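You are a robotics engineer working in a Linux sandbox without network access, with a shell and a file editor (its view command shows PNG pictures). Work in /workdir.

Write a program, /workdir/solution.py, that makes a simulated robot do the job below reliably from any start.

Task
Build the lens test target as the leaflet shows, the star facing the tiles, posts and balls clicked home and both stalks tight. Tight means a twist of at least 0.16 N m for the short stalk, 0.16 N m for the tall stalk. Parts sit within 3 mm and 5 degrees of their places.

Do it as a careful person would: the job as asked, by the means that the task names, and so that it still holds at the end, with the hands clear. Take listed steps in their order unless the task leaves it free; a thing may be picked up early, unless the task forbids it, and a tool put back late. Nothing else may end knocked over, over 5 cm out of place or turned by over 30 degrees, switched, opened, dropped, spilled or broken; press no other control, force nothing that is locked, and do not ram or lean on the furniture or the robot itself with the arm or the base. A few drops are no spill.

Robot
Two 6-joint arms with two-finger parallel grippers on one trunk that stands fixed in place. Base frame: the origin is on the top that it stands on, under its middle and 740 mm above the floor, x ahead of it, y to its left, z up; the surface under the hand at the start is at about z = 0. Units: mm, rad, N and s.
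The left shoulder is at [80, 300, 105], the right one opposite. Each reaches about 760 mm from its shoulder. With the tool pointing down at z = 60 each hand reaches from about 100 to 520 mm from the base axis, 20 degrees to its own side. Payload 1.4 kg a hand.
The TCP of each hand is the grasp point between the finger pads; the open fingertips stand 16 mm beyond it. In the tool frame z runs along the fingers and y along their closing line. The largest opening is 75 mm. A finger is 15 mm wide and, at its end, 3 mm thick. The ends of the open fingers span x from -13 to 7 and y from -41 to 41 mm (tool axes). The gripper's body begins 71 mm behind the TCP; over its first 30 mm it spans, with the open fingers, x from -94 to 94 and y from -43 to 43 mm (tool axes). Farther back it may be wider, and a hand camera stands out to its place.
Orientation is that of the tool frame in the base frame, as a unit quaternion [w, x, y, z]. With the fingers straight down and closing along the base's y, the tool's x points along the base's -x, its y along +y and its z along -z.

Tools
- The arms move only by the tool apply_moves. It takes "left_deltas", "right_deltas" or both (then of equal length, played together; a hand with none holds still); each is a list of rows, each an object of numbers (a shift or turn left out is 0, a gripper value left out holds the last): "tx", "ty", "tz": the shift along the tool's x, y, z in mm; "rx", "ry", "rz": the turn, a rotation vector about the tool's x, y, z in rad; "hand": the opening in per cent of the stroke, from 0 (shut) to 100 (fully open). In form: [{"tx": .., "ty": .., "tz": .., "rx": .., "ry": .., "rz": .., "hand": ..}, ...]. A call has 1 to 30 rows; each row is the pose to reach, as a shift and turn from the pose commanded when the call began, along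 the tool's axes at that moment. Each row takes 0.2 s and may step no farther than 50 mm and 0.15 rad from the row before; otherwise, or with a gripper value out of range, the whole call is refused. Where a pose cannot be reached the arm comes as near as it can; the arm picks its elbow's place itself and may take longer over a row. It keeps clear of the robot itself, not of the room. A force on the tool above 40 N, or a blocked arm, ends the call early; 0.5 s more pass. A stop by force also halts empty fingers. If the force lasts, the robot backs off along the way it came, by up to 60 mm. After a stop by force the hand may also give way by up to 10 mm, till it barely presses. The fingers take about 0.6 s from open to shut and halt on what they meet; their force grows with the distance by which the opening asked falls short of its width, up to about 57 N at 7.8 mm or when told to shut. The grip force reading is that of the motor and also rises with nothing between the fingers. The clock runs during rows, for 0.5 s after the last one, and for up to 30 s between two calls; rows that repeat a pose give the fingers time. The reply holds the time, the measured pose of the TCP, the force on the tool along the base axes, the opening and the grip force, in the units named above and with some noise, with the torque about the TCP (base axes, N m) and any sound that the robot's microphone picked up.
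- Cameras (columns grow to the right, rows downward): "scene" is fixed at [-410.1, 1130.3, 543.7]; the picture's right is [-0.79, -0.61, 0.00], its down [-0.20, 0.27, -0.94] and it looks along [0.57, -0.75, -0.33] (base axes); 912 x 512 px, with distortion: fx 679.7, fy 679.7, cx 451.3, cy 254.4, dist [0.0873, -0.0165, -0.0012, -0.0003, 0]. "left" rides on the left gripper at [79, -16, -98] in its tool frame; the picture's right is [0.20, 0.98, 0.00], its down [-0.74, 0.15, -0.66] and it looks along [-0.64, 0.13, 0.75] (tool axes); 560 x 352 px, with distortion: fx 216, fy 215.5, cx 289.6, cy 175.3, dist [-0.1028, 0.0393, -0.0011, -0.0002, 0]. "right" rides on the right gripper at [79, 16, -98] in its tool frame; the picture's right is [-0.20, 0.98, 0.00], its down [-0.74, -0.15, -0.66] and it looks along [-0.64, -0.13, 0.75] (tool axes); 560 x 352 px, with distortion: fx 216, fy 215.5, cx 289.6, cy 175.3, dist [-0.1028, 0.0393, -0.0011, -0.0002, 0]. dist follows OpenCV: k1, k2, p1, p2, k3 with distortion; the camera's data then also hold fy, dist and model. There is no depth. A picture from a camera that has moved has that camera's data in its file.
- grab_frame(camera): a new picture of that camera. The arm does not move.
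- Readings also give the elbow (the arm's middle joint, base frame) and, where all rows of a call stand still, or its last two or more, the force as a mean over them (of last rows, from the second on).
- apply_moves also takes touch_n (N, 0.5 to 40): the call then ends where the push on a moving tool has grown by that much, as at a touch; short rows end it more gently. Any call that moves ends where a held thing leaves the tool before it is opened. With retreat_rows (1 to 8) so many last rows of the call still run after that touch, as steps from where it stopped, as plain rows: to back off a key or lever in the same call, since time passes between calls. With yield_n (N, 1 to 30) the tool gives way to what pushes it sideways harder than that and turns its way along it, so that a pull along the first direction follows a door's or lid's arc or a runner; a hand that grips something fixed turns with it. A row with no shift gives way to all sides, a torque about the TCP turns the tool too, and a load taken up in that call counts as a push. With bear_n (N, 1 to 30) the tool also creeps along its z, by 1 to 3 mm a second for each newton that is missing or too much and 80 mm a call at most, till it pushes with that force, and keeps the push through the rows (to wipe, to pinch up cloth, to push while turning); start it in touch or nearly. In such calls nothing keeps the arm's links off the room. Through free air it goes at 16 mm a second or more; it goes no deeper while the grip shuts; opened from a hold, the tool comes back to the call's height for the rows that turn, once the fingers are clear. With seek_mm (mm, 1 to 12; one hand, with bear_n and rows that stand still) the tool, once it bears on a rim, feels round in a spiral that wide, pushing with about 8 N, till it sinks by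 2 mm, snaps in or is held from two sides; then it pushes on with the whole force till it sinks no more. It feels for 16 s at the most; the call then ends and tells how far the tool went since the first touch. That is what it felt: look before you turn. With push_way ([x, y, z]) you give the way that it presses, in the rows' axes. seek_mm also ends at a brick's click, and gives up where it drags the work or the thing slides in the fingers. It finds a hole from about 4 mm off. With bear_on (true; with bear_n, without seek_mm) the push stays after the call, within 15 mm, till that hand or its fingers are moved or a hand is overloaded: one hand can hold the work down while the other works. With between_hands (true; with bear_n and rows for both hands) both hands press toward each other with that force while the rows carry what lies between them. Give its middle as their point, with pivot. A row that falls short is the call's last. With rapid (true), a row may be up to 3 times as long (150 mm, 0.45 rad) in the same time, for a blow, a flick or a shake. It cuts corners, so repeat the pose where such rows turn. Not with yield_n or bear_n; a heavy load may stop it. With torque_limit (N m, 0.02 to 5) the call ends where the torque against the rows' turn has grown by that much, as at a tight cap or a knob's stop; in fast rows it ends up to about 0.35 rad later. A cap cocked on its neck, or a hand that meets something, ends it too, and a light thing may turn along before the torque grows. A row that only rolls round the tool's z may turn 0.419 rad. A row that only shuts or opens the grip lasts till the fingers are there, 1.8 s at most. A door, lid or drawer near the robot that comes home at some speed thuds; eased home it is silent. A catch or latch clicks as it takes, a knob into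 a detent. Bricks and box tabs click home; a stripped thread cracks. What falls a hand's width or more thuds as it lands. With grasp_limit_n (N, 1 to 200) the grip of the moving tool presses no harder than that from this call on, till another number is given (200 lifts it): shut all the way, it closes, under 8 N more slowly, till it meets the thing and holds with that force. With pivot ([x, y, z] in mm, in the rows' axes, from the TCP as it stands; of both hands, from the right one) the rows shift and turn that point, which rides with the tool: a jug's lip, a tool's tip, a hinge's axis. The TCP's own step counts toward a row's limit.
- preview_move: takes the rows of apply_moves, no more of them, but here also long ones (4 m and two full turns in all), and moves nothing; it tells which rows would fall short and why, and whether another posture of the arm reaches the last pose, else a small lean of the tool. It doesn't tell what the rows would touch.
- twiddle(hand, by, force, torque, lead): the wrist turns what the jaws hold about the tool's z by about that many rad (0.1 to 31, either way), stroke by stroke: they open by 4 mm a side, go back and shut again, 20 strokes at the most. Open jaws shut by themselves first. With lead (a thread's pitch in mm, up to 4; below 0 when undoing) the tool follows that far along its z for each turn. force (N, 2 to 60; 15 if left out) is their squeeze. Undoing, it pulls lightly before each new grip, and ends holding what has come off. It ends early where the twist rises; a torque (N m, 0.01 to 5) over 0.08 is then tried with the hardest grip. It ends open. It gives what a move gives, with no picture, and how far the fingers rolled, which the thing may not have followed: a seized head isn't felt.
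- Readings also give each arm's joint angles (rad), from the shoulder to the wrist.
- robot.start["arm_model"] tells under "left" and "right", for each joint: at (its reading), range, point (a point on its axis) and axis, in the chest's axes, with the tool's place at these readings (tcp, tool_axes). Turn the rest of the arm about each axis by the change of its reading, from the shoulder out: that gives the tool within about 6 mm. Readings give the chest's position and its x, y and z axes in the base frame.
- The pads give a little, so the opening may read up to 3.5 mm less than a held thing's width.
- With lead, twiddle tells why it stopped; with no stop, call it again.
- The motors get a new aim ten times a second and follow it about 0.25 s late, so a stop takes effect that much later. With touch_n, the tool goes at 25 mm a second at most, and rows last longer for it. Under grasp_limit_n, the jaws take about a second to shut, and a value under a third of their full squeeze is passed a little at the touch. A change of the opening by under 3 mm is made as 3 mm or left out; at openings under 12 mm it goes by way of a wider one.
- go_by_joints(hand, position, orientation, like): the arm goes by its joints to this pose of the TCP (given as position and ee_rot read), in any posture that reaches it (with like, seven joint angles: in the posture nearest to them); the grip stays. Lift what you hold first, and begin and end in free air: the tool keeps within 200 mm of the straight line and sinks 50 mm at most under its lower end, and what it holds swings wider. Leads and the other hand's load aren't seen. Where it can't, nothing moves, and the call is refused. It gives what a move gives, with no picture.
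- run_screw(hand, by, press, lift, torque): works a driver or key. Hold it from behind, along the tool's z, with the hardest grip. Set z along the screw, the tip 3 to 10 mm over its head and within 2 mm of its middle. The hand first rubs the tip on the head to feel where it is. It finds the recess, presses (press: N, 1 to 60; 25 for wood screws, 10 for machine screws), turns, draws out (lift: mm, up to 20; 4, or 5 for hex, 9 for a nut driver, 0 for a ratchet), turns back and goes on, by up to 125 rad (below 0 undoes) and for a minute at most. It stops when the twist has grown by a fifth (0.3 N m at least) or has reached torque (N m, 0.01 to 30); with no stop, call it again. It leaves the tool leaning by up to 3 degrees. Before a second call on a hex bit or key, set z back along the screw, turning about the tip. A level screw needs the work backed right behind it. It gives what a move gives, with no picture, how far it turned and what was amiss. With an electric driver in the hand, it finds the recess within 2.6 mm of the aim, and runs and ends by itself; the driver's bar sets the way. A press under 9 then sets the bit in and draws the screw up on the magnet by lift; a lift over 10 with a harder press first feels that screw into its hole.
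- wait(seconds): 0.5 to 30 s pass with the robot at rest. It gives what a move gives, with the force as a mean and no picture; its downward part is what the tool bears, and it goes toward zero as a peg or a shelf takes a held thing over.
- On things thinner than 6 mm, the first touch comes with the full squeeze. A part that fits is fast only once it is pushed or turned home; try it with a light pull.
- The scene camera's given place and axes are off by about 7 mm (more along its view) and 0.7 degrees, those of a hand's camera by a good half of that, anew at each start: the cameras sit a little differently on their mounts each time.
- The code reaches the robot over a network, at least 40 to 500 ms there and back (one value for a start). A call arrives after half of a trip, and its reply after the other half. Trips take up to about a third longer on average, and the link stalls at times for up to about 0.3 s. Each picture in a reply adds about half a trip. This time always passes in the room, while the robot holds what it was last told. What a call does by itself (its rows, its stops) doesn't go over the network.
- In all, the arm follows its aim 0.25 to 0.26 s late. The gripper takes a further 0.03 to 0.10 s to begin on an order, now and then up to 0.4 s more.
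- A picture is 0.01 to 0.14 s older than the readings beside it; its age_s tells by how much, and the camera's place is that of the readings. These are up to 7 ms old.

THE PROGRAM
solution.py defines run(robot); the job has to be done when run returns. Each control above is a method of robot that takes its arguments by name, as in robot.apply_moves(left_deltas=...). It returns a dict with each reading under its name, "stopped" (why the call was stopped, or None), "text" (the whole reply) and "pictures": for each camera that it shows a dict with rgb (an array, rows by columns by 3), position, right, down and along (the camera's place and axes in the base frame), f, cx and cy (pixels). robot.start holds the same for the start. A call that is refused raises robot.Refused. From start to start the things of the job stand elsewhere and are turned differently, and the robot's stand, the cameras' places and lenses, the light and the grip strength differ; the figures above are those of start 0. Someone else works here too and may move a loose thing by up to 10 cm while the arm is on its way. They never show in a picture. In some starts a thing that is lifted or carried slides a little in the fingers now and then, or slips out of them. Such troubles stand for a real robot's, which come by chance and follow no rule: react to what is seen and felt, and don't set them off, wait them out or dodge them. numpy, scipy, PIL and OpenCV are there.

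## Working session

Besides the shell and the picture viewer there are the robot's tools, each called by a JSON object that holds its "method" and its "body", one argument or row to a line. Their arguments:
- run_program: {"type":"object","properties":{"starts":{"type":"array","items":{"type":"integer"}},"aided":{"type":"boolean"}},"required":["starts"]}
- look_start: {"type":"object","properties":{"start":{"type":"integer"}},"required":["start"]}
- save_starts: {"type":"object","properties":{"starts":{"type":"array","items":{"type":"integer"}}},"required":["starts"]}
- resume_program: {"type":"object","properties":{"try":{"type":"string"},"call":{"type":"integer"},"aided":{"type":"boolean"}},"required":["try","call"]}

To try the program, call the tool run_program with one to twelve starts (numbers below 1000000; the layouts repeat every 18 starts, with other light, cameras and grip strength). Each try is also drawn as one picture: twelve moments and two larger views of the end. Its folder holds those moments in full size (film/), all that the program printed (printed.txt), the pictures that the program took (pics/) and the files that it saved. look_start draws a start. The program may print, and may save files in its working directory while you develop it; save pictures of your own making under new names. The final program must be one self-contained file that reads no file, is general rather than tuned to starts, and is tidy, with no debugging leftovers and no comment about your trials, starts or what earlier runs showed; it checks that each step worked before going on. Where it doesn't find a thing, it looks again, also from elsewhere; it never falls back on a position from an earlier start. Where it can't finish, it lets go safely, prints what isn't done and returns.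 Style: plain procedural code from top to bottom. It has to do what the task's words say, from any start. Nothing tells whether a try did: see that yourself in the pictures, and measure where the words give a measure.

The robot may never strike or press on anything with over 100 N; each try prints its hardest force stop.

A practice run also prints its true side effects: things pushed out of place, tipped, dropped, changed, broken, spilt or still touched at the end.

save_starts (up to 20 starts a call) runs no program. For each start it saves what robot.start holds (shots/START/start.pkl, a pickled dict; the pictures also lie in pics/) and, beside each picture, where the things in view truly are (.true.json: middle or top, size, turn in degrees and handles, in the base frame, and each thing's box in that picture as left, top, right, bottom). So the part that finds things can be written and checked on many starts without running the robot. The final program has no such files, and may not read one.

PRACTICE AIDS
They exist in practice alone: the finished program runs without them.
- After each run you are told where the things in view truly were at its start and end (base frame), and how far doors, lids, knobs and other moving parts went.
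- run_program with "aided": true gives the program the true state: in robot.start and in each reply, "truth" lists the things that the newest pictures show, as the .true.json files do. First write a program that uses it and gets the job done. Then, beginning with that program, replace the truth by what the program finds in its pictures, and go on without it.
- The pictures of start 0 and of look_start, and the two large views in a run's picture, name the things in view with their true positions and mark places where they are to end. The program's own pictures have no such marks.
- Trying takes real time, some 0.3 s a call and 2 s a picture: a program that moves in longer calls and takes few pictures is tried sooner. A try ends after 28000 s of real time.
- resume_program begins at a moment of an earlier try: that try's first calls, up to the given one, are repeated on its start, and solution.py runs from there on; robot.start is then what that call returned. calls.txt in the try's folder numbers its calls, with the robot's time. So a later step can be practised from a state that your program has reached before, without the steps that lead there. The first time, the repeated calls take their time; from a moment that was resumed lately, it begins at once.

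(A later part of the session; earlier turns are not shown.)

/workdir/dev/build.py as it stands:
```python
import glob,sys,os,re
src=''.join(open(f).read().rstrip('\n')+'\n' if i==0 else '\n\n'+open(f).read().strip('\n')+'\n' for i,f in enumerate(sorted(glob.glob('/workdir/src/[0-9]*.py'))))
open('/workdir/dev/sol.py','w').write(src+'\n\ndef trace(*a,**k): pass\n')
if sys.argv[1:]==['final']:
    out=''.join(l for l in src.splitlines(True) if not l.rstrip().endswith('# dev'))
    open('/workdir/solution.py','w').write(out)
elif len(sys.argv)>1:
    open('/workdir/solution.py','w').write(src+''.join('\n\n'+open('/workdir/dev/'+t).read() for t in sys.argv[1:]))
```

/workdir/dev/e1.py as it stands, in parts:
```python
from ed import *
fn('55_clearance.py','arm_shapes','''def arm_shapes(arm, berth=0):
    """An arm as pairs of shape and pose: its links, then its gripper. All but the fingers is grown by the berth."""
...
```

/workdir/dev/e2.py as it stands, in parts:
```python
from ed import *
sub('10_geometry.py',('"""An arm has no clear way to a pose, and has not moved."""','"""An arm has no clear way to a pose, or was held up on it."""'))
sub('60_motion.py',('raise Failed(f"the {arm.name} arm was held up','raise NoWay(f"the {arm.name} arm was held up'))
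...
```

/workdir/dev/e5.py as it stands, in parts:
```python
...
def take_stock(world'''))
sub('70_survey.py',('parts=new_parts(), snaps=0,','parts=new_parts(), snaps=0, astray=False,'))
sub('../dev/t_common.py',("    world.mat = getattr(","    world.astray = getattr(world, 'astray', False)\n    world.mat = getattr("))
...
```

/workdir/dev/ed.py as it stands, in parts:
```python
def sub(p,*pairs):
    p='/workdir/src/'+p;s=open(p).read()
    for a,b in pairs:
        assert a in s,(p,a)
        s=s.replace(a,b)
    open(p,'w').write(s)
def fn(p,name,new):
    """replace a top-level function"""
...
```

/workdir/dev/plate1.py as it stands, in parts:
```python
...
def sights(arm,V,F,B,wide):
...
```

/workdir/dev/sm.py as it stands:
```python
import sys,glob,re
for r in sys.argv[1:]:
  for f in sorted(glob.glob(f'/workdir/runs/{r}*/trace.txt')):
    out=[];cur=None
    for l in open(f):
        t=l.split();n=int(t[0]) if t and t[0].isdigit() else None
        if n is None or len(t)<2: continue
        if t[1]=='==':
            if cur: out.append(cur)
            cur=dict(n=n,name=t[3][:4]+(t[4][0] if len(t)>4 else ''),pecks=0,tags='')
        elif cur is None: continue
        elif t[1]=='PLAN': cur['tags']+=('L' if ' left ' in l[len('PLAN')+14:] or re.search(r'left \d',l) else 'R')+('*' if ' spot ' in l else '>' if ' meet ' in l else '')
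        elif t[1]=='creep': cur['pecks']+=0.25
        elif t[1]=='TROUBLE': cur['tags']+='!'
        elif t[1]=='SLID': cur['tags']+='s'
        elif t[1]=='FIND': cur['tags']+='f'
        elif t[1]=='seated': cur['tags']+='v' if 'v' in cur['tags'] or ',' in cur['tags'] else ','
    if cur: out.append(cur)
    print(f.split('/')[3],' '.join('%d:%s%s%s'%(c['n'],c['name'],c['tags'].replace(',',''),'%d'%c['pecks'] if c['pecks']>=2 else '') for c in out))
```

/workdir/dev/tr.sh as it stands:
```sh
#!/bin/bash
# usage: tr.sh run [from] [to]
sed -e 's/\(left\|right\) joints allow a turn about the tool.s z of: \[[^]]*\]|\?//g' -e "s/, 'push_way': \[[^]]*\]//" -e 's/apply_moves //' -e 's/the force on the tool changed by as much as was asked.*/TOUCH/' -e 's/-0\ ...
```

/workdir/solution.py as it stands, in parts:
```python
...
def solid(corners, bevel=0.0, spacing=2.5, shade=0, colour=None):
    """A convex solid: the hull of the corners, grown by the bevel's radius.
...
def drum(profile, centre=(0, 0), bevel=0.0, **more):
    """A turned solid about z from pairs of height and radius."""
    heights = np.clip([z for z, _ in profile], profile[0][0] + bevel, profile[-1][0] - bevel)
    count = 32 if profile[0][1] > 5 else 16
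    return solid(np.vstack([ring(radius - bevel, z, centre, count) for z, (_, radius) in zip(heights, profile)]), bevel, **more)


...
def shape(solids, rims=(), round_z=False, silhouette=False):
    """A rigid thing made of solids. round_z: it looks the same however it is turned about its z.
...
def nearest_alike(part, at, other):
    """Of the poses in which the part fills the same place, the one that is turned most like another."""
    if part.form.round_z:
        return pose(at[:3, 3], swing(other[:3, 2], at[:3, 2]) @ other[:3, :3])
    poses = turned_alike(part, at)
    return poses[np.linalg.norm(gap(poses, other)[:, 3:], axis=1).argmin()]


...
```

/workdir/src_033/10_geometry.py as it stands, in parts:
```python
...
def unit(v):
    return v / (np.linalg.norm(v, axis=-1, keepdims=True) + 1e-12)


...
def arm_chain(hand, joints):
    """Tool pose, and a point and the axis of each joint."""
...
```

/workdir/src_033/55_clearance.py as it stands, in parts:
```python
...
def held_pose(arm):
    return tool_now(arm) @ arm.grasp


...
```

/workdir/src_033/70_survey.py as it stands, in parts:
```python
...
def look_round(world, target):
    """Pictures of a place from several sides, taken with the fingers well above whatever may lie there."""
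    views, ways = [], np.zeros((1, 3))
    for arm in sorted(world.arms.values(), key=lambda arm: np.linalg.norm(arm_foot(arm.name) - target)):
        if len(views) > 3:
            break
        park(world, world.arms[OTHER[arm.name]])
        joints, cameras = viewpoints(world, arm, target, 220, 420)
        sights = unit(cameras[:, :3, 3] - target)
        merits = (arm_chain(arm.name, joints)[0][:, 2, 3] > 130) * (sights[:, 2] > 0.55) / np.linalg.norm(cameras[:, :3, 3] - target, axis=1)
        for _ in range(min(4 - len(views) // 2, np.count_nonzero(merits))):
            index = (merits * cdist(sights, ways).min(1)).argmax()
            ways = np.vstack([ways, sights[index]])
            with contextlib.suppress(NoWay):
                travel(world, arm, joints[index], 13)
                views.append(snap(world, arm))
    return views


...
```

```bash
cd /workdir/dev; python3 build.py final; cd ..; wc solution.py; awk '{ if (length($0)>140) print NR": "length($0) }' solution.py | wc -l; awk '{print length($0)}' solution.py | sort -n | tail -3; grep -n "trace\|_save\|# dev\|open(\|pickle\|truth" solution.py; python3 - <<'E'
import ast,re,collections
s=open('/workdir/solution.py').read();t=ast.parse(s)
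defs=set()
for n in t.body:
    if isinstance(n,(ast.FunctionDef,ast.ClassDef)): defs.add(n.name)
    elif isinstance(n,ast.Assign):
        for x in ast.walk(n.targets[0]):
            if isinstance(x,ast.Name): defs.add(x.id)
    elif isinstance(n,(ast.Import,ast.ImportFrom)):
        for a in n.names: defs.add(a.asname or a.name)
used=collections.Counter(x.id for x in ast.walk(t) if isinstance(x,ast.Name) and isinstance(x.ctx,ast.Load))
print('unused',[d for d in defs if not used[d]])
for f in ast.walk(t):
    if isinstance(f,ast.FunctionDef):
        st={x.id for x in ast.walk(f) if isinstance(x,ast.Name) and isinstance(x.ctx,ast.Store)}|{a.arg for a in f.args.args}
        ld={x.id for x in ast.walk(f) if isinstance(x,ast.Name) and isinstance(x.ctx,ast.Load)}
        if st-ld-{'_'}: print(f.name,st-ld-{'_'})
print('no doc',[f.name for f in t.body if isinstance(f,ast.FunctionDef) and not ast.get_docstring(f)])
attrs=collections.Counter((x.attr,type(x.ctx).__name__) for x in ast.walk(t) if isinstance(x,ast.Attribute))
kws={k.arg for x in ast.walk(t) if isinstance(x,ast.Call) and getattr(x.func,'id','')=='Record' for k in x.keywords}
print('unread',[a for a in kws|{a for a,c in attrs if c=='Store'} if a and not attrs[a,'Load']])
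E
```

```text
  2434  16567 127450 solution.py
3
141
141
147
849:def retrace(world, arm, rows, **options):
1219:        index = np.argmax([np.trace(slope @ arm.doubt @ slope.T) for slope in slopes])
2229:        reply = retrace(world, arm, rows, **({"torque_limit": 0.18} if turned > 3 else {}))
2234:        retrace(world, arm, rows[::-1])
2318:        retrace(world, arm, rows[::-2])
unused ['heading']
search_plate {'row'}
no doc ['unit', 'pose', 'inverse', 'shifted', 'heading', 'tilt', 'arm_foot', 'read_joints', 'joint_faults', 'block', 'ring', 'globe', 'oblong', 'camera_mount', 'fingers_at', 'make_view', 'camera_pose', 'finger_spheres', 'part_spheres', 'tool_now', 'held_pose', 'loose_things', 'obstacles_for', 'mirrored', 'take_up_play', 'bezier', 'displaced', 'snap', 'is_parked', 'new_world', 'level_grid', 'tints_at', 'holder_pose', 'in_holder', 'floors_of', 'grip_list', 'backed', 'plan_for', 'check_hold', 'take', 'carry_to', 'holder_of', 'run']
unread []
```

```bash
cd /workdir/dev; awk '{ if (length($0)>140) print NR": "$0 }' ../solution.py; grep -n "heading" *.py | grep -v "^sol.py" | cut -c1-100 | head -5
```

```text
672: PEDESTAL = shape([drum([(0, 45), (135, 45)]), solid(np.vstack([oblong(0, 0, z, 84, 214) for z in (0, 8)] + [ring(45, 75, count=8)]), spacing=500)])
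1068:         merits = (arm_chain(arm.name, joints)[0][:, 2, 3] > 130) * (sights[:, 2] > 0.55) / np.linalg.norm(cameras[:, :3, 3] - target, axis=1)
2025:     part.at, tool, width = nearest_alike(part, held_pose(giver), passing.at), part.grips.at[passing.second], part.grips.width[passing.second]
cb.py:11:    print(n,'guess',g[:2,3]-tb['centre'][:2],round(heading(g)/DEG),'final',w.base[:2,3]-tb[
p1.py:16:    print(n,w.base[:2,3].round(),round(heading(w.base)/DEG),[tcost(w,part,c,p,pts,o) for c,
parts1.py:53:    print(name,[(carry(g.at,[0,0,0]).round(1),g.at[:3,2].round(3),round(heading(g.at)/D
```

```bash
cd /workdir/dev; python3 - <<'E'
from ed import *
fn('10_geometry.py','heading','')
sub('55_clearance.py',("PEDESTAL = shape([drum([(0, 45), (135, 45)]), solid(","PEDESTAL = shape([drum([(0, 45), (135, 45)]),\n                  solid("))
sub('70_survey.py',("""        sights = unit(cameras[:, :3, 3] - target)
        merits = (arm_chain(arm.name, joints)[0][:, 2, 3] > 130) * (sights[:, 2] > 0.55) / np.linalg.norm(cameras[:, :3, 3] - target, axis=1)
""","""        sights, ranges = unit(cameras[:, :3, 3] - target), np.linalg.norm(cameras[:, :3, 3] - target, axis=1)
        merits = (arm_chain(arm.name, joints)[0][:, 2, 3] > 130) * (sights[:, 2] > 0.55) / ranges
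"""))
sub('84_take.py',("    part.at, tool, width = nearest_alike(part, held_pose(giver), passing.at), part.grips.at[passing.second], part.grips.width[passing.second]\n",
"    part.at = nearest_alike(part, held_pose(giver), passing.at)\n    tool, width = part.grips.at[passing.second], part.grips.width[passing.second]\n"))
E
grep -n -B3 -A3 "^def tilt" ../src/10_geometry.py; python3 build.py t_common.py t_full.py; python3 -c "import ast;ast.parse(open('/workdir/solution.py').read())"; cat cfg.json
```

```text
88-    return turn(unit(axis) * angle[..., None])
89-
90-
91:def tilt(at):
92-    return np.arccos(np.clip(at[..., 2, 2], -1, 1))
93-
94-
{}
```

{"method": "run_program", "body": {
  "starts": [44,45,47,48,49,50,51,52,53,54,58,59]
}}

```text
start 44: the program ran to its end; ended at 2067 s after 955 calls; force stops 0; side effects: none; picture: runs/034_start44/film.png
truly, at the start (base frame, mm): target base middle [330.0, -20.0, 24.0], turned -90.0 degrees; white tile middle [373.0, 383.0, 17.0], turned -55.0 degrees; grey tile middle [175.0, 256.0, 17.0], turned -117.0 degrees; black tile middle [474.0, 227.0, 14.0], turned -62.0 degrees; teal tile middle [381.0, 323.0, 17.0], turned -163.0 degrees; purple tile middle [393.0, 178.0, 17.0], turned 19.0 degrees; yellow tile middle [133.0, 304.0, 13.0], turned 98.0 degrees; red tile middle [286.0, 196.0, 17.0], turned 133.0 degrees; green tile middle [310.0, 377.0, 17.0], turned -118.0 degrees; star chart middle [432.0, -290.0, 59.0], turned -90.0 degrees; orange rail middle [132.0, -5.0, 13.0], turned 51.0 degrees; focus ramp middle [288.0, -420.0, 42.0], turned -143.0 degrees; grooved post middle [370.0, -220.0, 74.0], turned -90.0 degrees; grooved post middle [370.0, -285.0, 74.0], turned -90.0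 degrees; short stalk middle [295.0, -220.0, 35.0], turned -90.0 degrees; mirror ball middle [172.0, -200.0, 25.0], turned -80.0 degrees
truly, at the end (base frame, mm): target base middle [330.0, -20.0, 24.0], turned -90.0 degrees; white tile middle [349.0, 26.0, 30.0], turned -180.0 degrees; black tile middle [348.0, -66.0, 30.0], turned -90.0 degrees; teal tile middle [302.0, 26.0, 30.0], turned -180.0 degrees; purple tile middle [302.0, -20.0, 30.0], turned 0.0 degrees; yellow tile middle [301.0, -66.0, 33.0], turned -90.0 degrees; red tile middle [256.0, 26.0, 30.0], turned 90.0 degrees; star chart middle [410.0, -21.0, 93.0], turned -90.0 degrees; orange rail middle [410.0, -19.0, 152.0], turned 90.0 degrees; focus ramp middle [295.0, -134.0, 55.0], turned -90.0 degrees; grooved post middle [410.0, 65.0, 94.0], turned -89.0 degrees; grooved post middle [410.0, -105.0, 94.0], turned -90.0 degrees; short stalk middle [262.0, 93.0, 55.0], turned 49.0 degrees; mirror ball middle [262.0, 93.0, 96.0], turned 92.0 degrees; tall stalk middle [335.0, 93.0, 73.0], turned 178.0 degrees; grey ball middle [104.0, -183.0, 17.0], turned -119.0 degrees
While working on the grey tile: the grey tile is not where it was.
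While working on the yellow tile: no grip reaches the yellow tile.
While working on the yellow tile: no grip reaches the yellow tile.
While working on the yellow tile: no grip reaches the yellow tile.
While working on the yellow tile: no grip reaches the yellow tile.
While working on the yellow tile: no grip reaches the yellow tile.
While working on the yellow tile: no grip reaches the yellow tile.
While working on the yellow tile: no grip reaches the yellow tile.
While working on the yellow tile: no grip reaches the yellow tile.
The short stalk took a twist of 0.44 N m.
The tall stalk took a twist of 0.35 N m.
While working on the grey ball: the grey ball is not where it was.
While working on the grey ball: the fingers did not get the grey ball.
While working on the grey ball: the left arm was held up (it fell short).
While working on the grey ball: the fingers did not get the grey ball.
While working on the grey ball: the grey ball is not where it was.
While working on the grey ball: the fingers did not get the grey ball.
While working on the grey ball: the fingers did not get the grey ball.
While working on the grey ball: the fingers did not get the grey ball.
While working on the grey ball: the fingers did not get the grey ball.
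While working on the grey ball: the fingers did not get the grey ball.
Stopped: the grey ball could not be put in.
Not done: grey ball.

start 45: the program ran to its end; ended at 1701 s after 824 calls; force stops 0; side effects: none; picture: runs/034_start45/film.png
truly, at the start (base frame, mm): target base middle [380.0, 30.0, 24.0], turned -90.0 degrees; white tile middle [422.0, 401.0, 17.0], turned 79.0 degrees; grey tile middle [263.0, 281.0, 17.0], turned -18.0 degrees; teal tile middle [275.0, 235.0, 17.0], turned -86.0 degrees; purple tile middle [469.0, 240.0, 17.0], turned -108.0 degrees; yellow tile middle [185.0, 328.0, 14.0], turned -136.0 degrees; red tile middle [381.0, 355.0, 17.0], turned -180.0 degrees; green tile middle [383.0, 462.0, 14.0], turned 167.0 degrees; blue tile middle [352.0, 256.0, 17.0], turned -82.0 degrees; star chart middle [482.0, -240.0, 59.0], turned -90.0 degrees; orange rail middle [124.0, 64.0, 6.0], turned 91.0 degrees; focus ramp middle [321.0, -333.0, 42.0], turned -163.0 degrees; grooved post middle [420.0, -170.0, 74.0], turned -90.0 degrees; grooved post middle [420.0, -235.0, 74.0], turned -90.0 degrees; short stalk middle [345.0, -170.0, 35.0], turned -90.0 degrees; mirror ball middle [236.0, -244.0, 25.0], turned -122.0 degrees
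truly, at the end (base frame, mm): target base middle [380.0, 30.0, 24.0], turned -90.0 degrees; white tile middle [398.0, 76.0, 30.0], turned 0.0 degrees; grey tile middle [398.0, 30.0, 30.0], turned -180.0 degrees; black tile middle [398.0, -16.0, 30.0], turned -90.0 degrees; teal tile middle [352.0, 76.0, 30.0], turned -90.0 degrees; purple tile middle [352.0, 30.0, 30.0], turned -89.0 degrees; yellow tile middle [352.0, -16.0, 30.0], turned -180.0 degrees; red tile middle [306.0, 76.0, 30.0], turned 0.0 degrees; green tile middle [306.0, 31.0, 30.0], turned 0.0 degrees; blue tile middle [306.0, -16.0, 30.0], turned 0.0 degrees; star chart middle [460.0, 31.0, 93.0], turned -90.0 degrees; orange rail middle [460.0, 30.0, 152.0], turned 90.0 degrees; focus ramp middle [345.0, -84.0, 55.0], turned -90.0 degrees; grooved post middle [460.0, 115.0, 94.0], turned -89.0 degrees; grooved post middle [460.0, -55.0, 94.0], turned -90.0 degrees; short stalk middle [312.0, 143.0, 55.0], turned -90.0 degrees
While working on the blue tile: the blue tile is not where it was.
The short stalk took a twist of 0.33 N m.
The tall stalk took a twist of 0.33 N m.
The lens test target is built.

start 47: the program ran to its end; ended at 1661 s after 858 calls; force stops 0; side effects: none; picture: runs/034_start47/film.png
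truly, at the start (base frame, mm): target base middle [380.0, 130.0, 24.0], turned -90.0 degrees; white tile middle [442.0, 462.0, 17.0], turned 87.0 degrees; grey tile middle [265.0, 516.0, 17.0], turned -72.0 degrees; black tile middle [465.0, 537.0, 17.0], turned -89.0 degrees; teal tile middle [364.0, 428.0, 17.0], turned 29.0 degrees; purple tile middle [413.0, 325.0, 17.0], turned -72.0 degrees; yellow tile middle [206.0, 516.0, 17.0], turned 22.0 degrees; red tile middle [357.0, 539.0, 17.0], turned -153.0 degrees; green tile middle [507.0, 390.0, 17.0], turned -65.0 degrees; blue tile middle [187.0, 261.0, 14.0], turned 90.0 degrees; star chart middle [482.0, -140.0, 59.0], turned -90.0 degrees; orange rail middle [106.0, 78.0, 6.0], turned -83.0 degrees; focus ramp middle [310.0, -228.0, 42.0], turned -89.0 degrees; grooved post middle [420.0, -70.0, 74.0], turned -90.0 degrees; grooved post middle [420.0, -135.0, 74.0], turned -90.0 degrees; short stalk middle [334.0, -111.0, 18.0], turned -113.0 degrees
truly, at the end (base frame, mm): target base middle [380.0, 130.0, 24.0], turned -90.0 degrees; white tile middle [398.0, 176.0, 30.0], turned -90.0 degrees; grey tile middle [398.0, 130.0, 30.0], turned 90.0 degrees; black tile middle [398.0, 84.0, 30.0], turned -90.0 degrees; teal tile middle [352.0, 176.0, 30.0], turned 0.0 degrees; purple tile middle [352.0, 130.0, 30.0], turned -90.0 degrees; yellow tile middle [353.0, 84.0, 30.0], turned -90.0 degrees; red tile middle [307.0, 176.0, 30.0], turned -180.0 degrees; green tile middle [307.0, 130.0, 30.0], turned -90.0 degrees; blue tile middle [306.0, 83.0, 30.0], turned -90.0 degrees; star chart middle [460.0, 131.0, 93.0], turned -90.0 degrees; orange rail middle [460.0, 131.0, 152.0], turned 90.0 degrees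; focus ramp middle [346.0, 16.0, 55.0], turned -90.0 degrees; grooved post middle [460.0, 215.0, 94.0], turned -89.0 degrees; grooved post middle [460.0, 45.0, 94.0], turned -90.0 degrees; short stalk middle [312.0, 243.0, 55.0], turned 6.0 degrees
The short stalk took a twist of 0.37 N m.
The tall stalk took a twist of 0.40 N m.
The lens test target is built.

start 48: the program ran to its end; ended at 1497 s after 796 calls; force stops 0; side effects: none; picture: runs/034_start48/film.png
truly, at the start (base frame, mm): target base middle [380.0, 30.0, 24.0], turned -90.0 degrees; white tile middle [483.0, 391.0, 17.0], turned 176.0 degrees; grey tile middle [285.0, 307.0, 17.0], turned -24.0 degrees; black tile middle [426.0, 442.0, 17.0], turned -124.0 degrees; teal tile middle [440.0, 293.0, 17.0], turned 110.0 degrees; purple tile middle [471.0, 240.0, 17.0], turned -116.0 degrees; yellow tile middle [219.0, 268.0, 17.0], turned -85.0 degrees; red tile middle [425.0, 370.0, 17.0], turned -111.0 degrees; green tile middle [189.0, 167.0, 15.0], turned 120.0 degrees; blue tile middle [357.0, 426.0, 17.0], turned -171.0 degrees; star chart middle [482.0, -240.0, 59.0], turned -90.0 degrees; orange rail middle [196.0, -23.0, 14.0], turned 79.0 degrees; focus ramp middle [381.0, -392.0, 42.0], turned -152.0 degrees; grooved post middle [420.0, -170.0, 74.0], turned -90.0 degrees; grooved post middle [420.0, -235.0, 74.0], turned -90.0 degrees; short stalk middle [331.0, -293.0, 18.0], turned -74.0 degrees
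truly, at the end (base frame, mm): target base middle [380.0, 30.0, 24.0], turned -90.0 degrees; white tile middle [398.0, 76.0, 30.0], turned 180.0 degrees; grey tile middle [398.0, 30.0, 30.0], turned -90.0 degrees; black tile middle [398.0, -15.0, 30.0], turned -180.0 degrees; teal tile middle [352.0, 76.0, 30.0], turned 90.0 degrees; purple tile middle [352.0, 30.0, 30.0], turned -89.0 degrees; yellow tile middle [352.0, -16.0, 30.0], turned 1.0 degrees; red tile middle [306.0, 76.0, 30.0], turned -180.0 degrees; green tile middle [306.0, 30.0, 30.0], turned 0.0 degrees; blue tile middle [306.0, -16.0, 30.0], turned -90.0 degrees; star chart middle [460.0, 29.0, 93.0], turned -90.0 degrees; orange rail middle [460.0, 29.0, 152.0], turned 90.0 degrees; focus ramp middle [345.0, -84.0, 55.0], turned -90.0 degrees; grooved post middle [460.0, 115.0, 94.0], turned -90.0 degrees; grooved post middle [460.0, -55.0, 94.0], turned -90.0 degrees; short stalk middle [312.0, 143.0, 55.0], turned 32.0 degrees
The short stalk took a twist of 0.33 N m.
While working on the tall stalk: the fingers did not get the tall stalk.
The tall stalk took a twist of 0.35 N m.
The lens test target is built.

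start 49: the program ran to its end; ended at 1575 s after 867 calls; force stops 0; side effects: none; picture: runs/034_start49/film.png
truly, at the start (base frame, mm): target base middle [373.0, 16.0, 24.0], turned -90.0 degrees; white tile middle [460.0, 386.0, 17.0], turned 23.0 degrees; grey tile middle [224.0, 314.0, 17.0], turned 49.0 degrees; black tile middle [357.0, 403.0, 17.0], turned -135.0 degrees; teal tile middle [235.0, 225.0, 17.0], turned -58.0 degrees; purple tile middle [388.0, 215.0, 17.0], turned 171.0 degrees; yellow tile middle [245.0, 403.0, 17.0], turned -62.0 degrees; red tile middle [438.0, 447.0, 13.0], turned 0.0 degrees; green tile middle [472.0, 282.0, 17.0], turned 20.0 degrees; blue tile middle [493.0, 328.0, 17.0], turned 6.0 degrees; star chart middle [476.0, -254.0, 59.0], turned -90.0 degrees; orange rail middle [187.0, -23.0, 14.0], turned -72.0 degrees; focus ramp middle [343.0, -345.0, 42.0], turned 32.0 degrees; grooved post middle [413.0, -184.0, 74.0], turned -90.0 degrees; grooved post middle [414.0, -249.0, 74.0], turned -90.0 degrees; short stalk middle [314.0, -193.0, 18.0], turned -57.0 degrees
truly, at the end (base frame, mm): target base middle [373.0, 16.0, 24.0], turned -90.0 degrees; white tile middle [391.0, 63.0, 30.0], turned 0.0 degrees; grey tile middle [391.0, 17.0, 30.0], turned 0.0 degrees; black tile middle [391.0, -29.0, 30.0], turned 90.0 degrees; teal tile middle [345.0, 62.0, 30.0], turned 180.0 degrees; purple tile middle [345.0, 17.0, 30.0], turned -179.0 degrees; yellow tile middle [346.0, -30.0, 30.0], turned 0.0 degrees; red tile middle [299.0, 62.0, 30.0], turned -90.0 degrees; green tile middle [299.0, 16.0, 30.0], turned -90.0 degrees; blue tile middle [300.0, -29.0, 30.0], turned 0.0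 degrees; star chart middle [453.0, 16.0, 93.0], turned -90.0 degrees; orange rail middle [454.0, 17.0, 152.0], turned -90.0 degrees; focus ramp middle [338.0, -98.0, 55.0], turned -90.0 degrees; grooved post middle [453.0, 102.0, 94.0], turned -90.0 degrees; grooved post middle [453.0, -68.0, 94.0], turned -89.0 degrees; short stalk middle [305.0, 129.0, 55.0], turned -25.0 degrees
The short stalk took a twist of 0.33 N m.
The tall stalk took a twist of 0.51 N m.
The lens test target is built.

start 50: the program ran to its end; ended at 1697 s after 933 calls; force stops 0; side effects: none; picture: runs/034_start50/film.png
truly, at the start (base frame, mm): target base middle [380.0, 30.0, 24.0], turned -90.0 degrees; white tile middle [527.0, 349.0, 14.0], turned -166.0 degrees; grey tile middle [287.0, 307.0, 17.0], turned -137.0 degrees; black tile middle [359.0, 233.0, 17.0], turned -103.0 degrees; teal tile middle [199.0, 199.0, 17.0], turned 32.0 degrees; purple tile middle [425.0, 222.0, 17.0], turned 171.0 degrees; yellow tile middle [190.0, 424.0, 16.0], turned -44.0 degrees; red tile middle [475.0, 306.0, 17.0], turned 103.0 degrees; green tile middle [395.0, 283.0, 17.0], turned -165.0 degrees; blue tile middle [399.0, 464.0, 13.0], turned -171.0 degrees; star chart middle [482.0, -240.0, 59.0], turned -90.0 degrees; orange rail middle [151.0, 17.0, 11.0], turned -62.0 degrees; focus ramp middle [342.0, -369.0, 42.0], turned 67.0 degrees; grooved post middle [420.0, -170.0, 74.0], turned -90.0 degrees; grooved post middle [420.0, -235.0, 74.0], turned -90.0 degrees; short stalk middle [345.0, -170.0, 35.0], turned -90.0 degrees
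truly, at the end (base frame, mm): target base middle [380.0, 30.0, 24.0], turned -90.0 degrees; white tile middle [398.0, 76.0, 30.0], turned 180.0 degrees; grey tile middle [398.0, 30.0, 30.0], turned 180.0 degrees; black tile middle [398.0, -15.0, 30.0], turned -90.0 degrees; teal tile middle [352.0, 76.0, 30.0], turned -90.0 degrees; purple tile middle [352.0, 30.0, 30.0], turned 180.0 degrees; yellow tile middle [352.0, -16.0, 30.0], turned -180.0 degrees; red tile middle [306.0, 76.0, 30.0], turned -91.0 degrees; green tile middle [306.0, 30.0, 30.0], turned 90.0 degrees; blue tile middle [306.0, -16.0, 30.0], turned 91.0 degrees; star chart middle [460.0, 30.0, 93.0], turned -90.0 degrees; orange rail middle [460.0, 30.0, 152.0], turned -90.0 degrees; focus ramp middle [345.0, -84.0, 55.0], turned -90.0 degrees; grooved post middle [460.0, 115.0, 94.0], turned -89.0 degrees; grooved post middle [460.0, -55.0, 94.0], turned -89.0 degrees; short stalk middle [312.0, 143.0, 55.0], turned 60.0 degrees
The short stalk took a twist of 0.45 N m.
The tall stalk took a twist of 0.48 N m.
While working on the grey ball: the grey ball is not where it was.
The lens test target is built.

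start 51: the program ran to its end; ended at 1902 s after 1003 calls; force stops 0; side effects: none; picture: runs/034_start51/film.png
truly, at the start (base frame, mm): target base middle [380.0, 80.0, 24.0], turned -90.0 degrees; white tile middle [461.0, 505.0, 15.0], turned -39.0 degrees; grey tile middle [241.0, 461.0, 17.0], turned 171.0 degrees; black tile middle [374.0, 265.0, 17.0], turned 31.0 degrees; teal tile middle [410.0, 343.0, 17.0], turned 53.0 degrees; purple tile middle [445.0, 268.0, 17.0], turned -112.0 degrees; yellow tile middle [191.0, 339.0, 16.0], turned -35.0 degrees; red tile middle [282.0, 266.0, 17.0], turned 145.0 degrees; green tile middle [512.0, 330.0, 17.0], turned -49.0 degrees; blue tile middle [481.0, 428.0, 17.0], turned 118.0 degrees; star chart middle [482.0, -190.0, 59.0], turned -90.0 degrees; orange rail middle [162.0, 57.0, 6.0], turned 83.0 degrees; focus ramp middle [314.0, -349.0, 42.0], turned -20.0 degrees; grooved post middle [420.0, -120.0, 74.0], turned -90.0 degrees; grooved post middle [420.0, -185.0, 74.0], turned -90.0 degrees; short stalk middle [345.0, -120.0, 35.0], turned -90.0 degrees
truly, at the end (base frame, mm): target base middle [380.0, 80.0, 24.0], turned -90.0 degrees; white tile middle [399.0, 126.0, 30.0], turned -180.0 degrees; grey tile middle [399.0, 80.0, 30.0], turned 0.0 degrees; black tile middle [399.0, 34.0, 30.0], turned 0.0 degrees; teal tile middle [352.0, 126.0, 30.0], turned -90.0 degrees; purple tile middle [352.0, 80.0, 30.0], turned 90.0 degrees; yellow tile middle [353.0, 34.0, 30.0], turned -90.0 degrees; red tile middle [307.0, 126.0, 30.0], turned 0.0 degrees; green tile middle [306.0, 80.0, 30.0], turned -90.0 degrees; blue tile middle [307.0, 34.0, 30.0], turned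 0.0 degrees; star chart middle [460.0, 81.0, 93.0], turned -90.0 degrees; orange rail middle [461.0, 79.0, 152.0], turned 90.0 degrees; focus ramp middle [345.0, -34.0, 55.0], turned -90.0 degrees; grooved post middle [461.0, 165.0, 94.0], turned -91.0 degrees; grooved post middle [460.0, -5.0, 94.0], turned -90.0 degrees; short stalk middle [313.0, 193.0, 55.0], turned 166.0 degrees
While working on the yellow tile: the yellow tile does not sit in its place.
The short stalk took a twist of 0.43 N m.
The tall stalk took a twist of 0.61 N m.
The lens test target is built.

start 52: the program ran to its end; ended at 1503 s after 773 calls; force stops 0; side effects: none; picture: runs/034_start52/film.png
truly, at the start (base frame, mm): target base middle [380.0, -70.0, 24.0], turned -90.0 degrees; white tile middle [470.0, 156.0, 17.0], turned -89.0 degrees; grey tile middle [125.0, 182.0, 9.0], turned 172.0 degrees; black tile middle [397.0, 345.0, 17.0], turned 143.0 degrees; teal tile middle [307.0, 149.0, 17.0], turned -153.0 degrees; purple tile middle [377.0, 146.0, 17.0], turned 56.0 degrees; yellow tile middle [257.0, 251.0, 17.0], turned -24.0 degrees; red tile middle [182.0, 116.0, 13.0], turned -76.0 degrees; green tile middle [526.0, 180.0, 14.0], turned -65.0 degrees; blue tile middle [496.0, 309.0, 17.0], turned -109.0 degrees; star chart middle [482.0, -340.0, 59.0], turned -90.0 degrees; orange rail middle [250.0, -79.0, 14.0], turned 86.0 degrees; focus ramp middle [336.0, -322.0, 42.0], turned -70.0 degrees; grooved post middle [420.0, -270.0, 74.0], turned -90.0 degrees; grooved post middle [420.0, -335.0, 74.0], turned -90.0 degrees; short stalk middle [413.0, -527.0, 10.0], turned 143.0 degrees
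truly, at the end (base frame, mm): target base middle [380.0, -70.0, 24.0], turned -90.0 degrees; white tile middle [399.0, -23.0, 30.0], turned -90.0 degrees; grey tile middle [399.0, -69.0, 30.0], turned 90.0 degrees; black tile middle [398.0, -115.0, 30.0], turned 90.0 degrees; teal tile middle [353.0, -24.0, 30.0], turned -180.0 degrees; purple tile middle [352.0, -70.0, 30.0], turned 0.0 degrees; yellow tile middle [352.0, -116.0, 30.0], turned -90.0 degrees; red tile middle [306.0, -24.0, 30.0], turned 0.0 degrees; green tile middle [306.0, -70.0, 30.0], turned -90.0 degrees; blue tile middle [307.0, -115.0, 30.0], turned 90.0 degrees; star chart middle [460.0, -70.0, 93.0], turned -90.0 degrees; orange rail middle [461.0, -69.0, 152.0], turned 90.0 degrees; focus ramp middle [345.0, -184.0, 55.0], turned -90.0 degrees; grooved post middle [460.0, 15.0, 94.0], turned -89.0 degrees; grooved post middle [460.0, -155.0, 94.0], turned -90.0 degrees; mirror ball middle [312.0, 43.0, 96.0], turned 85.0 degrees
While working on the grey tile: the grey tile is not where it was.
The short stalk took a twist of 0.32 N m.
The tall stalk took a twist of 0.43 N m.
The lens test target is built.

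start 53: the program ran to its end; ended at 1449 s after 895 calls; force stops 0; side effects: none; picture: runs/034_start53/film.png
truly, at the start (base frame, mm): target base middle [380.0, 80.0, 24.0], turned -90.0 degrees; white tile middle [494.0, 344.0, 17.0], turned 63.0 degrees; grey tile middle [239.0, 337.0, 17.0], turned -129.0 degrees; black tile middle [408.0, 375.0, 17.0], turned -140.0 degrees; teal tile middle [303.0, 266.0, 17.0], turned -169.0 degrees; purple tile middle [406.0, 280.0, 17.0], turned 10.0 degrees; yellow tile middle [306.0, 463.0, 17.0], turned -83.0 degrees; red tile middle [485.0, 436.0, 17.0], turned -166.0 degrees; green tile middle [456.0, 487.0, 17.0], turned -44.0 degrees; blue tile middle [401.0, 472.0, 17.0], turned -85.0 degrees; star chart middle [482.0, -190.0, 59.0], turned -90.0 degrees; orange rail middle [171.0, 145.0, 12.0], turned -129.0 degrees; focus ramp middle [341.0, -362.0, 40.0], turned 37.0 degrees; grooved post middle [420.0, -120.0, 74.0], turned -90.0 degrees; grooved post middle [420.0, -185.0, 74.0], turned -90.0 degrees; short stalk middle [323.0, -272.0, 18.0], turned -47.0 degrees
truly, at the end (base frame, mm): target base middle [380.0, 80.0, 24.0], turned -90.0 degrees; white tile middle [399.0, 126.0, 30.0], turned -90.0 degrees; grey tile middle [398.0, 80.0, 30.0], turned -180.0 degrees; black tile middle [398.0, 34.0, 30.0], turned 90.0 degrees; teal tile middle [353.0, 126.0, 30.0], turned 180.0 degrees; purple tile middle [353.0, 80.0, 30.0], turned 180.0 degrees; yellow tile middle [353.0, 34.0, 30.0], turned 90.0 degrees; red tile middle [306.0, 127.0, 30.0], turned 90.0 degrees; green tile middle [307.0, 80.0, 30.0], turned 90.0 degrees; blue tile middle [306.0, 34.0, 30.0],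 turned -90.0 degrees; star chart middle [460.0, 81.0, 93.0], turned -90.0 degrees; orange rail middle [460.0, 79.0, 152.0], turned -90.0 degrees; focus ramp middle [345.0, -33.0, 55.0], turned -90.0 degrees; grooved post middle [460.0, 165.0, 94.0], turned -90.0 degrees; grooved post middle [460.0, -5.0, 94.0], turned -89.0 degrees; short stalk middle [312.0, 193.0, 55.0], turned -18.0 degrees
While working on the grey tile: the grey tile is not where it was.
The short stalk took a twist of 0.32 N m.
The tall stalk took a twist of 0.45 N m.
The lens test target is built.

start 54: the program ran to its end; ended at 1459 s after 758 calls; force stops 0; side effects: none; picture: runs/034_start54/film.png
truly, at the start (base frame, mm): target base middle [380.0, 130.0, 24.0], turned -90.0 degrees; white tile middle [458.0, 528.0, 17.0], turned 34.0 degrees; grey tile middle [237.0, 502.0, 17.0], turned 172.0 degrees; black tile middle [396.0, 419.0, 17.0], turned 46.0 degrees; teal tile middle [342.0, 393.0, 17.0], turned -1.0 degrees; purple tile middle [479.0, 346.0, 17.0], turned 67.0 degrees; yellow tile middle [182.0, 414.0, 13.0], turned 172.0 degrees; red tile middle [507.0, 429.0, 17.0], turned -47.0 degrees; green tile middle [395.0, 366.0, 17.0], turned 35.0 degrees; blue tile middle [240.0, 277.0, 17.0], turned -86.0 degrees; star chart middle [482.0, -140.0, 59.0], turned -90.0 degrees; orange rail middle [209.0, 82.0, 14.0], turned 92.0 degrees; focus ramp middle [387.0, -313.0, 40.0], turned -5.0 degrees; grooved post middle [420.0, -70.0, 74.0], turned -90.0 degrees; grooved post middle [420.0, -135.0, 74.0], turned -90.0 degrees; short stalk middle [344.0, -96.0, 18.0], turned -26.0 degrees
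truly, at the end (base frame, mm): target base middle [380.0, 130.0, 24.0], turned -90.0 degrees; white tile middle [399.0, 176.0, 30.0], turned -90.0 degrees; grey tile middle [398.0, 130.0, 30.0], turned 90.0 degrees; black tile middle [398.0, 84.0, 30.0], turned -90.0 degrees; teal tile middle [353.0, 176.0, 30.0], turned 0.0 degrees; purple tile middle [352.0, 130.0, 30.0], turned -90.0 degrees; yellow tile middle [352.0, 84.0, 30.0], turned 180.0 degrees; red tile middle [306.0, 176.0, 30.0], turned -180.0 degrees; green tile middle [307.0, 129.0, 30.0], turned -90.0 degrees; blue tile middle [306.0, 84.0, 30.0], turned -90.0 degrees; star chart middle [460.0, 131.0, 93.0], turned -90.0 degrees; orange rail middle [460.0, 129.0, 152.0], turned 90.0 degrees; focus ramp middle [345.0, 16.0, 55.0], turned -90.0 degrees; grooved post middle [460.0, 215.0, 94.0], turned -90.0 degrees; grooved post middle [460.0, 45.0, 94.0], turned -90.0 degrees; short stalk middle [312.0, 243.0, 55.0], turned -3.0 degrees
While working on the teal tile: the teal tile is not where it was.
The short stalk took a twist of 0.37 N m.
The tall stalk took a twist of 0.34 N m.
The lens test target is built.

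start 58: the program ran to its end; ended at 1819 s after 866 calls; force stops 0; side effects: none; picture: runs/034_start58/film.png
truly, at the start (base frame, mm): target base middle [380.0, -20.0, 24.0], turned -90.0 degrees; white tile middle [473.0, 329.0, 17.0], turned 73.0 degrees; grey tile middle [244.0, 323.0, 17.0], turned 18.0 degrees; black tile middle [381.0, 389.0, 17.0], turned -51.0 degrees; teal tile middle [298.0, 182.0, 17.0], turned 48.0 degrees; purple tile middle [451.0, 180.0, 17.0], turned -73.0 degrees; yellow tile middle [179.0, 296.0, 13.0], turned 132.0 degrees; red tile middle [526.0, 243.0, 14.0], turned 36.0 degrees; green tile middle [401.0, 312.0, 17.0], turned 48.0 degrees; blue tile middle [387.0, 217.0, 17.0], turned -107.0 degrees; star chart middle [482.0, -290.0, 59.0], turned -90.0 degrees; orange rail middle [124.0, 23.0, 6.0], turned -87.0 degrees; focus ramp middle [335.0, -365.0, 42.0], turned -90.0 degrees; grooved post middle [420.0, -220.0, 74.0], turned -90.0 degrees; grooved post middle [420.0, -286.0, 74.0], turned -87.0 degrees; short stalk middle [345.0, -220.0, 35.0], turned -90.0 degrees
truly, at the end (base frame, mm): target base middle [380.0, -20.0, 24.0], turned -90.0 degrees; white tile middle [398.0, 26.0, 30.0], turned -90.0 degrees; grey tile middle [398.0, -20.0, 30.0], turned 0.0 degrees; black tile middle [398.0, -66.0, 30.0], turned -180.0 degrees; teal tile middle [352.0, 26.0, 30.0], turned 89.0 degrees; purple tile middle [353.0, -20.0, 30.0], turned -90.0 degrees; yellow tile middle [352.0, -66.0, 30.0], turned -90.0 degrees; red tile middle [306.0, 26.0, 30.0], turned 1.0 degrees; green tile middle [306.0, -20.0, 30.0], turned 0.0 degrees; blue tile middle [306.0, -66.0, 30.0], turned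 0.0 degrees; star chart middle [460.0, -21.0, 93.0], turned -90.0 degrees; orange rail middle [460.0, -19.0, 152.0], turned -90.0 degrees; focus ramp middle [345.0, -134.0, 55.0], turned -90.0 degrees; grooved post middle [460.0, 65.0, 94.0], turned -90.0 degrees; grooved post middle [460.0, -105.0, 94.0], turned -89.0 degrees; mirror ball middle [312.0, 93.0, 96.0], turned 105.0 degrees
While working on the rail: the fingers did not get the rail.
While working on the ramp: the ramp is not where it was.
The short stalk took a twist of 0.34 N m.
The tall stalk took a twist of 0.35 N m.
While working on the grey ball: the grey ball is not where it was.
The lens test target is built.

start 59: the program ran to its end; ended at 1466 s after 909 calls; force stops 0; side effects: none; picture: runs/034_start59/film.png
truly, at the start (base frame, mm): target base middle [380.0, 30.0, 24.0], turned -90.0 degrees; white tile middle [505.0, 424.0, 17.0], turned -108.0 degrees; grey tile middle [223.0, 254.0, 17.0], turned -27.0 degrees; teal tile middle [513.0, 369.0, 17.0], turned 149.0 degrees; purple tile middle [443.0, 213.0, 17.0], turned -59.0 degrees; yellow tile middle [290.0, 255.0, 17.0], turned 170.0 degrees; red tile middle [363.0, 416.0, 17.0], turned 8.0 degrees; green tile middle [506.0, 288.0, 17.0], turned -105.0 degrees; blue tile middle [361.0, 329.0, 17.0], turned -133.0 degrees; star chart middle [482.0, -240.0, 59.0], turned -90.0 degrees; orange rail middle [200.0, 9.0, 14.0], turned -123.0 degrees; focus ramp middle [343.0, -325.0, 42.0], turned 88.0 degrees; grooved post middle [420.0, -170.0, 74.0], turned -90.0 degrees; grooved post middle [420.0, -235.0, 74.0], turned -90.0 degrees; short stalk middle [345.0, -170.0, 35.0], turned -90.0 degrees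; mirror ball middle [275.0, -183.0, 25.0], turned 77.0 degrees
truly, at the end (base frame, mm): target base middle [380.0, 30.0, 24.0], turned -90.0 degrees; white tile middle [399.0, 76.0, 30.0], turned 90.0 degrees; grey tile middle [398.0, 30.0, 30.0], turned 0.0 degrees; black tile middle [398.0, -16.0, 30.0], turned -179.0 degrees; teal tile middle [352.0, 76.0, 30.0], turned 90.0 degrees; purple tile middle [353.0, 30.0, 30.0], turned -90.0 degrees; yellow tile middle [352.0, -16.0, 30.0], turned -90.0 degrees; red tile middle [306.0, 76.0, 30.0], turned 0.0 degrees; green tile middle [307.0, 30.0, 30.0], turned 180.0 degrees; blue tile middle [307.0, -16.0, 30.0], turned -180.0 degrees; star chart middle [460.0, 29.0, 93.0], turned -90.0 degrees; orange rail middle [460.0, 31.0, 152.0], turned -91.0 degrees; focus ramp middle [345.0, -84.0, 55.0], turned -90.0 degrees; grooved post middle [460.0, 115.0, 94.0], turned -89.0 degrees; grooved post middle [460.0, -55.0, 94.0], turned -90.0 degrees; short stalk middle [312.0, 143.0, 55.0], turned 62.0 degrees
The short stalk took a twist of 0.32 N m.
The tall stalk took a twist of 0.32 N m.
The lens test target is built.
```

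```bash
cd /workdir/dev; cp -r ../src ../src_034; python3 sm.py 034 | head -40; W=170 ./tr.sh 034_start44 | grep -n "saved\|TROUBLE\|PLAN\|FIND" | cut -d: -f2- | head -90
```

```text
034_start44 82:blactL 101:greytL! 104:greytfL 139:whittL 158:yellt! 158:yellt! 158:yellt! 158:yellt! 158:yellt! 158:yellt! 158:yellt! 158:yellt! 158:yelltLss 179:purptL 200:tealtL 219:bluetL 239:greetL 258:redtL 277:righpRs 306:leftpR 335:starcR> 386:railR 414:rampR 441:shorsL* 458:shorsL 547:tallsR> 681:mirrbRss 718:greybR! 722:greybfR! 751:greybfL! 766:greybfR! 797:greybfL! 810:greybfR! 835:greybfR! 866:greybfL! 894:greybfL! 922:greybfR! 955:end
034_start45 83:blactL 102:greytL 122:whittL 141:yelltL* 155:yelltL 174:purptL 194:tealtL 213:bluetL! 215:bluetfL 242:greetL 262:redtL 283:righpR 308:leftpR 335:starcR>4 407:railR> 449:rampR 476:shorsL* 494:shorsL 575:tallsL* 591:tallsL 727:mirrbR 767:greybRvvvvvvvvvvvv2 824:end
034_start47 84:blactL 105:greytL 126:whittL 149:yelltL 169:purptL 190:tealtL 210:bluetL* 226:bluetL 246:greetL 268:redtL 287:righpR 315:leftpL5 374:starcR 406:railL>4 471:rampR 497:shorsR> 600:tallsR* 618:tallsL 759:mirrbR* 774:mirrbR 810:greybRvvvvvvvvvvvv 858:end
034_start48 83:blactL 102:greytL 122:whittL 141:yelltL 161:purptL 181:tealtL 200:bluetL 219:greetL 239:redtL 260:righpR 285:leftpR 312:starcR>2 370:railL 397:rampR 426:shorsR> 531:tallsR>! 541:tallsfR> 711:mirrbR 748:greybLvvvvvvvvvvvv 796:end
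034_start49 86:blactL 106:greytL 127:whittL 146:yelltL 165:purptL 185:tealtL 205:bluetL 228:greetL 249:redtL 269:righpR 294:leftpR 321:starcR>7 421:railR 450:rampRs 475:shorsR>s 582:tallsR* 599:tallsL 740:mirrbRs6 818:greybRvvvvvvvvvvvv 867:end
034_start50 84:blactL 103:greytL 122:whittLs 136:whittL 155:yelltL 176:purptL 197:tealtL 217:bluetL 237:greetL 256:redtL 277:righpR 304:leftpRs 332:starcR>4 407:railL 433:rampR* 450:rampR 477:shorsL* 494:shorsL 578:tallsR> 733:mirrbRss13 871:greybL! 873:greybfRvvvvvvvvvvvv 933:end
034_start51 84:blactL 106:greytL 127:whittL 147:yelltLsvv! 186:yelltffffR 318:purptL 341:tealtL 360:bluetL 380:greetL 399:redtL 418:righpR3 460:leftpLs2 495:starcR>7 592:railL 618:rampR 644:shorsL* 661:shorsL 739:tallsL* 755:tallsL 894:mirrbL* 909:mirrbLss 947:greybRvvvvvvvvvvvv2 1003:end
034_start52 82:blactL 102:greytR! 107:greytfL 139:whittL 158:yelltL 179:purptL 198:tealtL 218:bluetL 241:greetL 261:redtR 283:righpRs 307:leftpR 334:starcR>2 391:railR 417:rampR 442:shorsR> 539:tallsR> 680:mirrbR2 723:greybRvvvvvvvvvvvv 773:end
034_start53 81:blactL 101:greytL! 103:greytfL 130:whittL 151:yelltL2 185:purptL 210:tealtL 230:bluetL 249:greetL 269:redtL 289:righpR 315:leftpLs 341:starcR>5 431:railL2 466:rampR* 481:rampR 508:shorsR> 609:tallsL* 625:tallsL 772:mirrbR2 822:greybLvvvvvvvvvvvv4 895:end
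034_start54 84:blactL 103:greytL 122:whittL 141:yelltL 160:purptL 180:tealtL! 183:tealtfL 211:bluetL 230:greetL 249:redtL 270:righpR 297:leftpL 324:starcR2 363:railL 389:rampR 415:shorsR> 512:tallsR> 656:mirrbR2 703:greybRvvvvvvvvvvvv2 758:end
034_start58 85:blactL 106:greytL 125:whittL 147:yelltL* 163:yelltLs 185:purptL 204:tealtL2 233:bluetL 255:greetL 276:redtL 297:righpR 324:leftpR2 360:starcR> 407:railR! 416:railfL> 466:rampR! 469:rampfR 502:shorsL* 520:shorsL 600:tallsR* 618:tallsL 749:mirrbR 786:greybR! 789:greybfR* 818:greybLsvvvvvvvvvvvv 866:end
034_start59 82:blactL 103:greytL 124:whittL 148:yelltL 170:purptL 189:tealtL 208:bluetL 227:greetL 249:redtL 268:righpR 294:leftpR5 354:starcR>4 427:railRs5 491:rampR* 507:rampL 535:shorsL* 555:shorsL 634:tallsR> 784:mirrbR4 848:greybRvvvvvvvvvvvv2 909:end
82 == saved black tile
82 PLAN black tile left 1.79 direct [0 7.5 23.4] [0 -0.6 -0.8]
101 == saved grey tile
101 PLAN grey tile left 0.31 direct [-2.9 0 25.2] [0.2 0 -1.0]
104 TROUBLE grey tile the grey tile is not where it was
104 == saved grey tile
116 FIND grey tile 0 4 [242.8 225.9 8.0]
116 PLAN grey tile left 0.21 direct [0.0 2.9 25.2] [0 -0.2 -1.0]
139 == saved white tile
139 PLAN white tile left 0.17 direct [-2.9 0 25.2] [0.2 0 -1.0]
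158 == saved yellow tile
158 TROUBLE yellow tile no grip reaches the yellow tile
158 == saved yellow tile
158 TROUBLE yellow tile no grip reaches the yellow tile
158 == saved yellow tile
158 TROUBLE yellow tile no grip reaches the yellow tile
158 == saved yellow tile
158 TROUBLE yellow tile no grip reaches the yellow tile
158 == saved yellow tile
158 TROUBLE yellow tile no grip reaches the yellow tile
158 == saved yellow tile
158 TROUBLE yellow tile no grip reaches the yellow tile
158 == saved yellow tile
158 TROUBLE yellow tile no grip reaches the yellow tile
158 == saved yellow tile
158 TROUBLE yellow tile no grip reaches the yellow tile
158 == saved yellow tile
158 PLAN yellow tile left 17.63 direct [0.2 12.1 21.2] [0.1 -0.9 -0.5]
179 == saved purple tile
179 PLAN purple tile left 0.27 direct [0 2.9 25.2] [0.0 -0.2 -1.0]
200 == saved teal tile
200 PLAN teal tile left 0.12 direct [-1.0 0 25.5] [0.0 0 -1.0]
219 == saved blue tile
219 PLAN blue tile left 0.17 direct [0.0 2.9 25.2] [0 -0.2 -1.0]
239 == saved green tile
239 PLAN green tile left 0.12 direct [-1.0 0 25.5] [0 0 -1.0]
258 == saved red tile
258 PLAN red tile left 0.12 direct [1.0 0 25.5] [0.0 0 -1.0]
277 == saved right post
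277 PLAN right post right 0.31 direct [-1.7 0 72.6] [0.3 0 -1.0]
306 == saved left post
306 PLAN left post right 0.75 direct [-2.8 0 71.4] [0.7 0 -0.7]
335 == saved star chart
335 PLAN star chart right 6.33 meet [0 -68.6 54.4] [0.0 0.3 -0.9]
386 == saved rail
386 PLAN rail right 1.33 direct [0.0 29.8 14.8] [0 -0.6 -0.8]
414 == saved ramp
414 PLAN ramp right 06 direct [7.7 0 32.6] [0.3 0 -1.0]
441 == saved short stalk
441 PLAN short stalk left 4.57 spot [-3.0 5.1 41.4] [0.3 -0.6 -0.8]
458 == saved short stalk
458 PLAN short stalk left 01 direct [1.0 0 36.9] [0 0 -1.0]
547 == saved tall stalk
547 PLAN tall stalk right 5.58 meet [-6.7 0 9.2] [1.0 0 -0.2]
681 == saved mirror ball
681 PLAN mirror ball right 2.53 direct [-3.4 -0.1 28.7] [0.9 0 -0.3]
718 == saved grey ball
718 PLAN grey ball right 10.05 direct [-8.8 -0.1 28.5] [0.9 0 -0.3]
722 TROUBLE grey ball the grey ball is not where it was
722 == saved grey ball
732 FIND grey ball 0 4 [126.3 -170.9 13.0]
732 PLAN grey ball right 12.53 direct [-7.5 0.8 31.4] [0.8 -0.1 -0.6]
751 TROUBLE grey ball the fingers did not get the grey ball
751 == saved grey ball
764 FIND grey ball 0 4 [126.1 -171.2 13.0]
764 PLAN grey ball left 13.54 direct [-8.1 -0.5 30.4] [0.9 0.1 -0.3]
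766 TROUBLE grey ball the left arm was held up (it fell short)
766 == saved grey ball
779 FIND grey ball 0 4 [126.3 -171.1 13.0]
779 PLAN grey ball right 13.48 direct [-6.2 -0.4 33.0] [0.8 0 -0.6]
797 TROUBLE grey ball the fingers did not get the grey ball
797 == saved grey ball
807 FIND grey ball 0 4 [126.0 -170.8 13.0]
807 PLAN grey ball left 11.77 direct [-8.7 -2.3 25.3] [1.0 0.3 0]
810 TROUBLE grey ball the grey ball is not where it was
810 == saved grey ball
821 FIND grey ball 0 4 [126.3 -170.7 13.0]
821 PLAN grey ball right 13.45 direct [-8.3 -4.2 27.7] [0.9 0.4 -0.3]
835 TROUBLE grey ball the fingers did not get the grey ball
835 == saved grey ball
847 FIND grey ball 0 4 [128.0 -193.3 13.0]
847 PLAN grey ball right 19.80 direct [-9.0 -3.4 25.5] [1.0 0.2 0]
866 TROUBLE grey ball the fingers did not get the grey ball
866 == saved grey ball
877 FIND grey ball 0 4 [128.7 -193.0 13.0]
877 PLAN grey ball left 14.46 direct [-7.4 -4.6 31.0] [0.8 0.3 -0.5]
894 TROUBLE grey ball the fingers did not get the grey ball
894 == saved grey ball
906 FIND grey ball 0 4 [128.7 -193.5 13.0]
906 PLAN grey ball left 19.13 direct [-7.6 -5.4 29.6] [0.9 0.4 -0.3]
```

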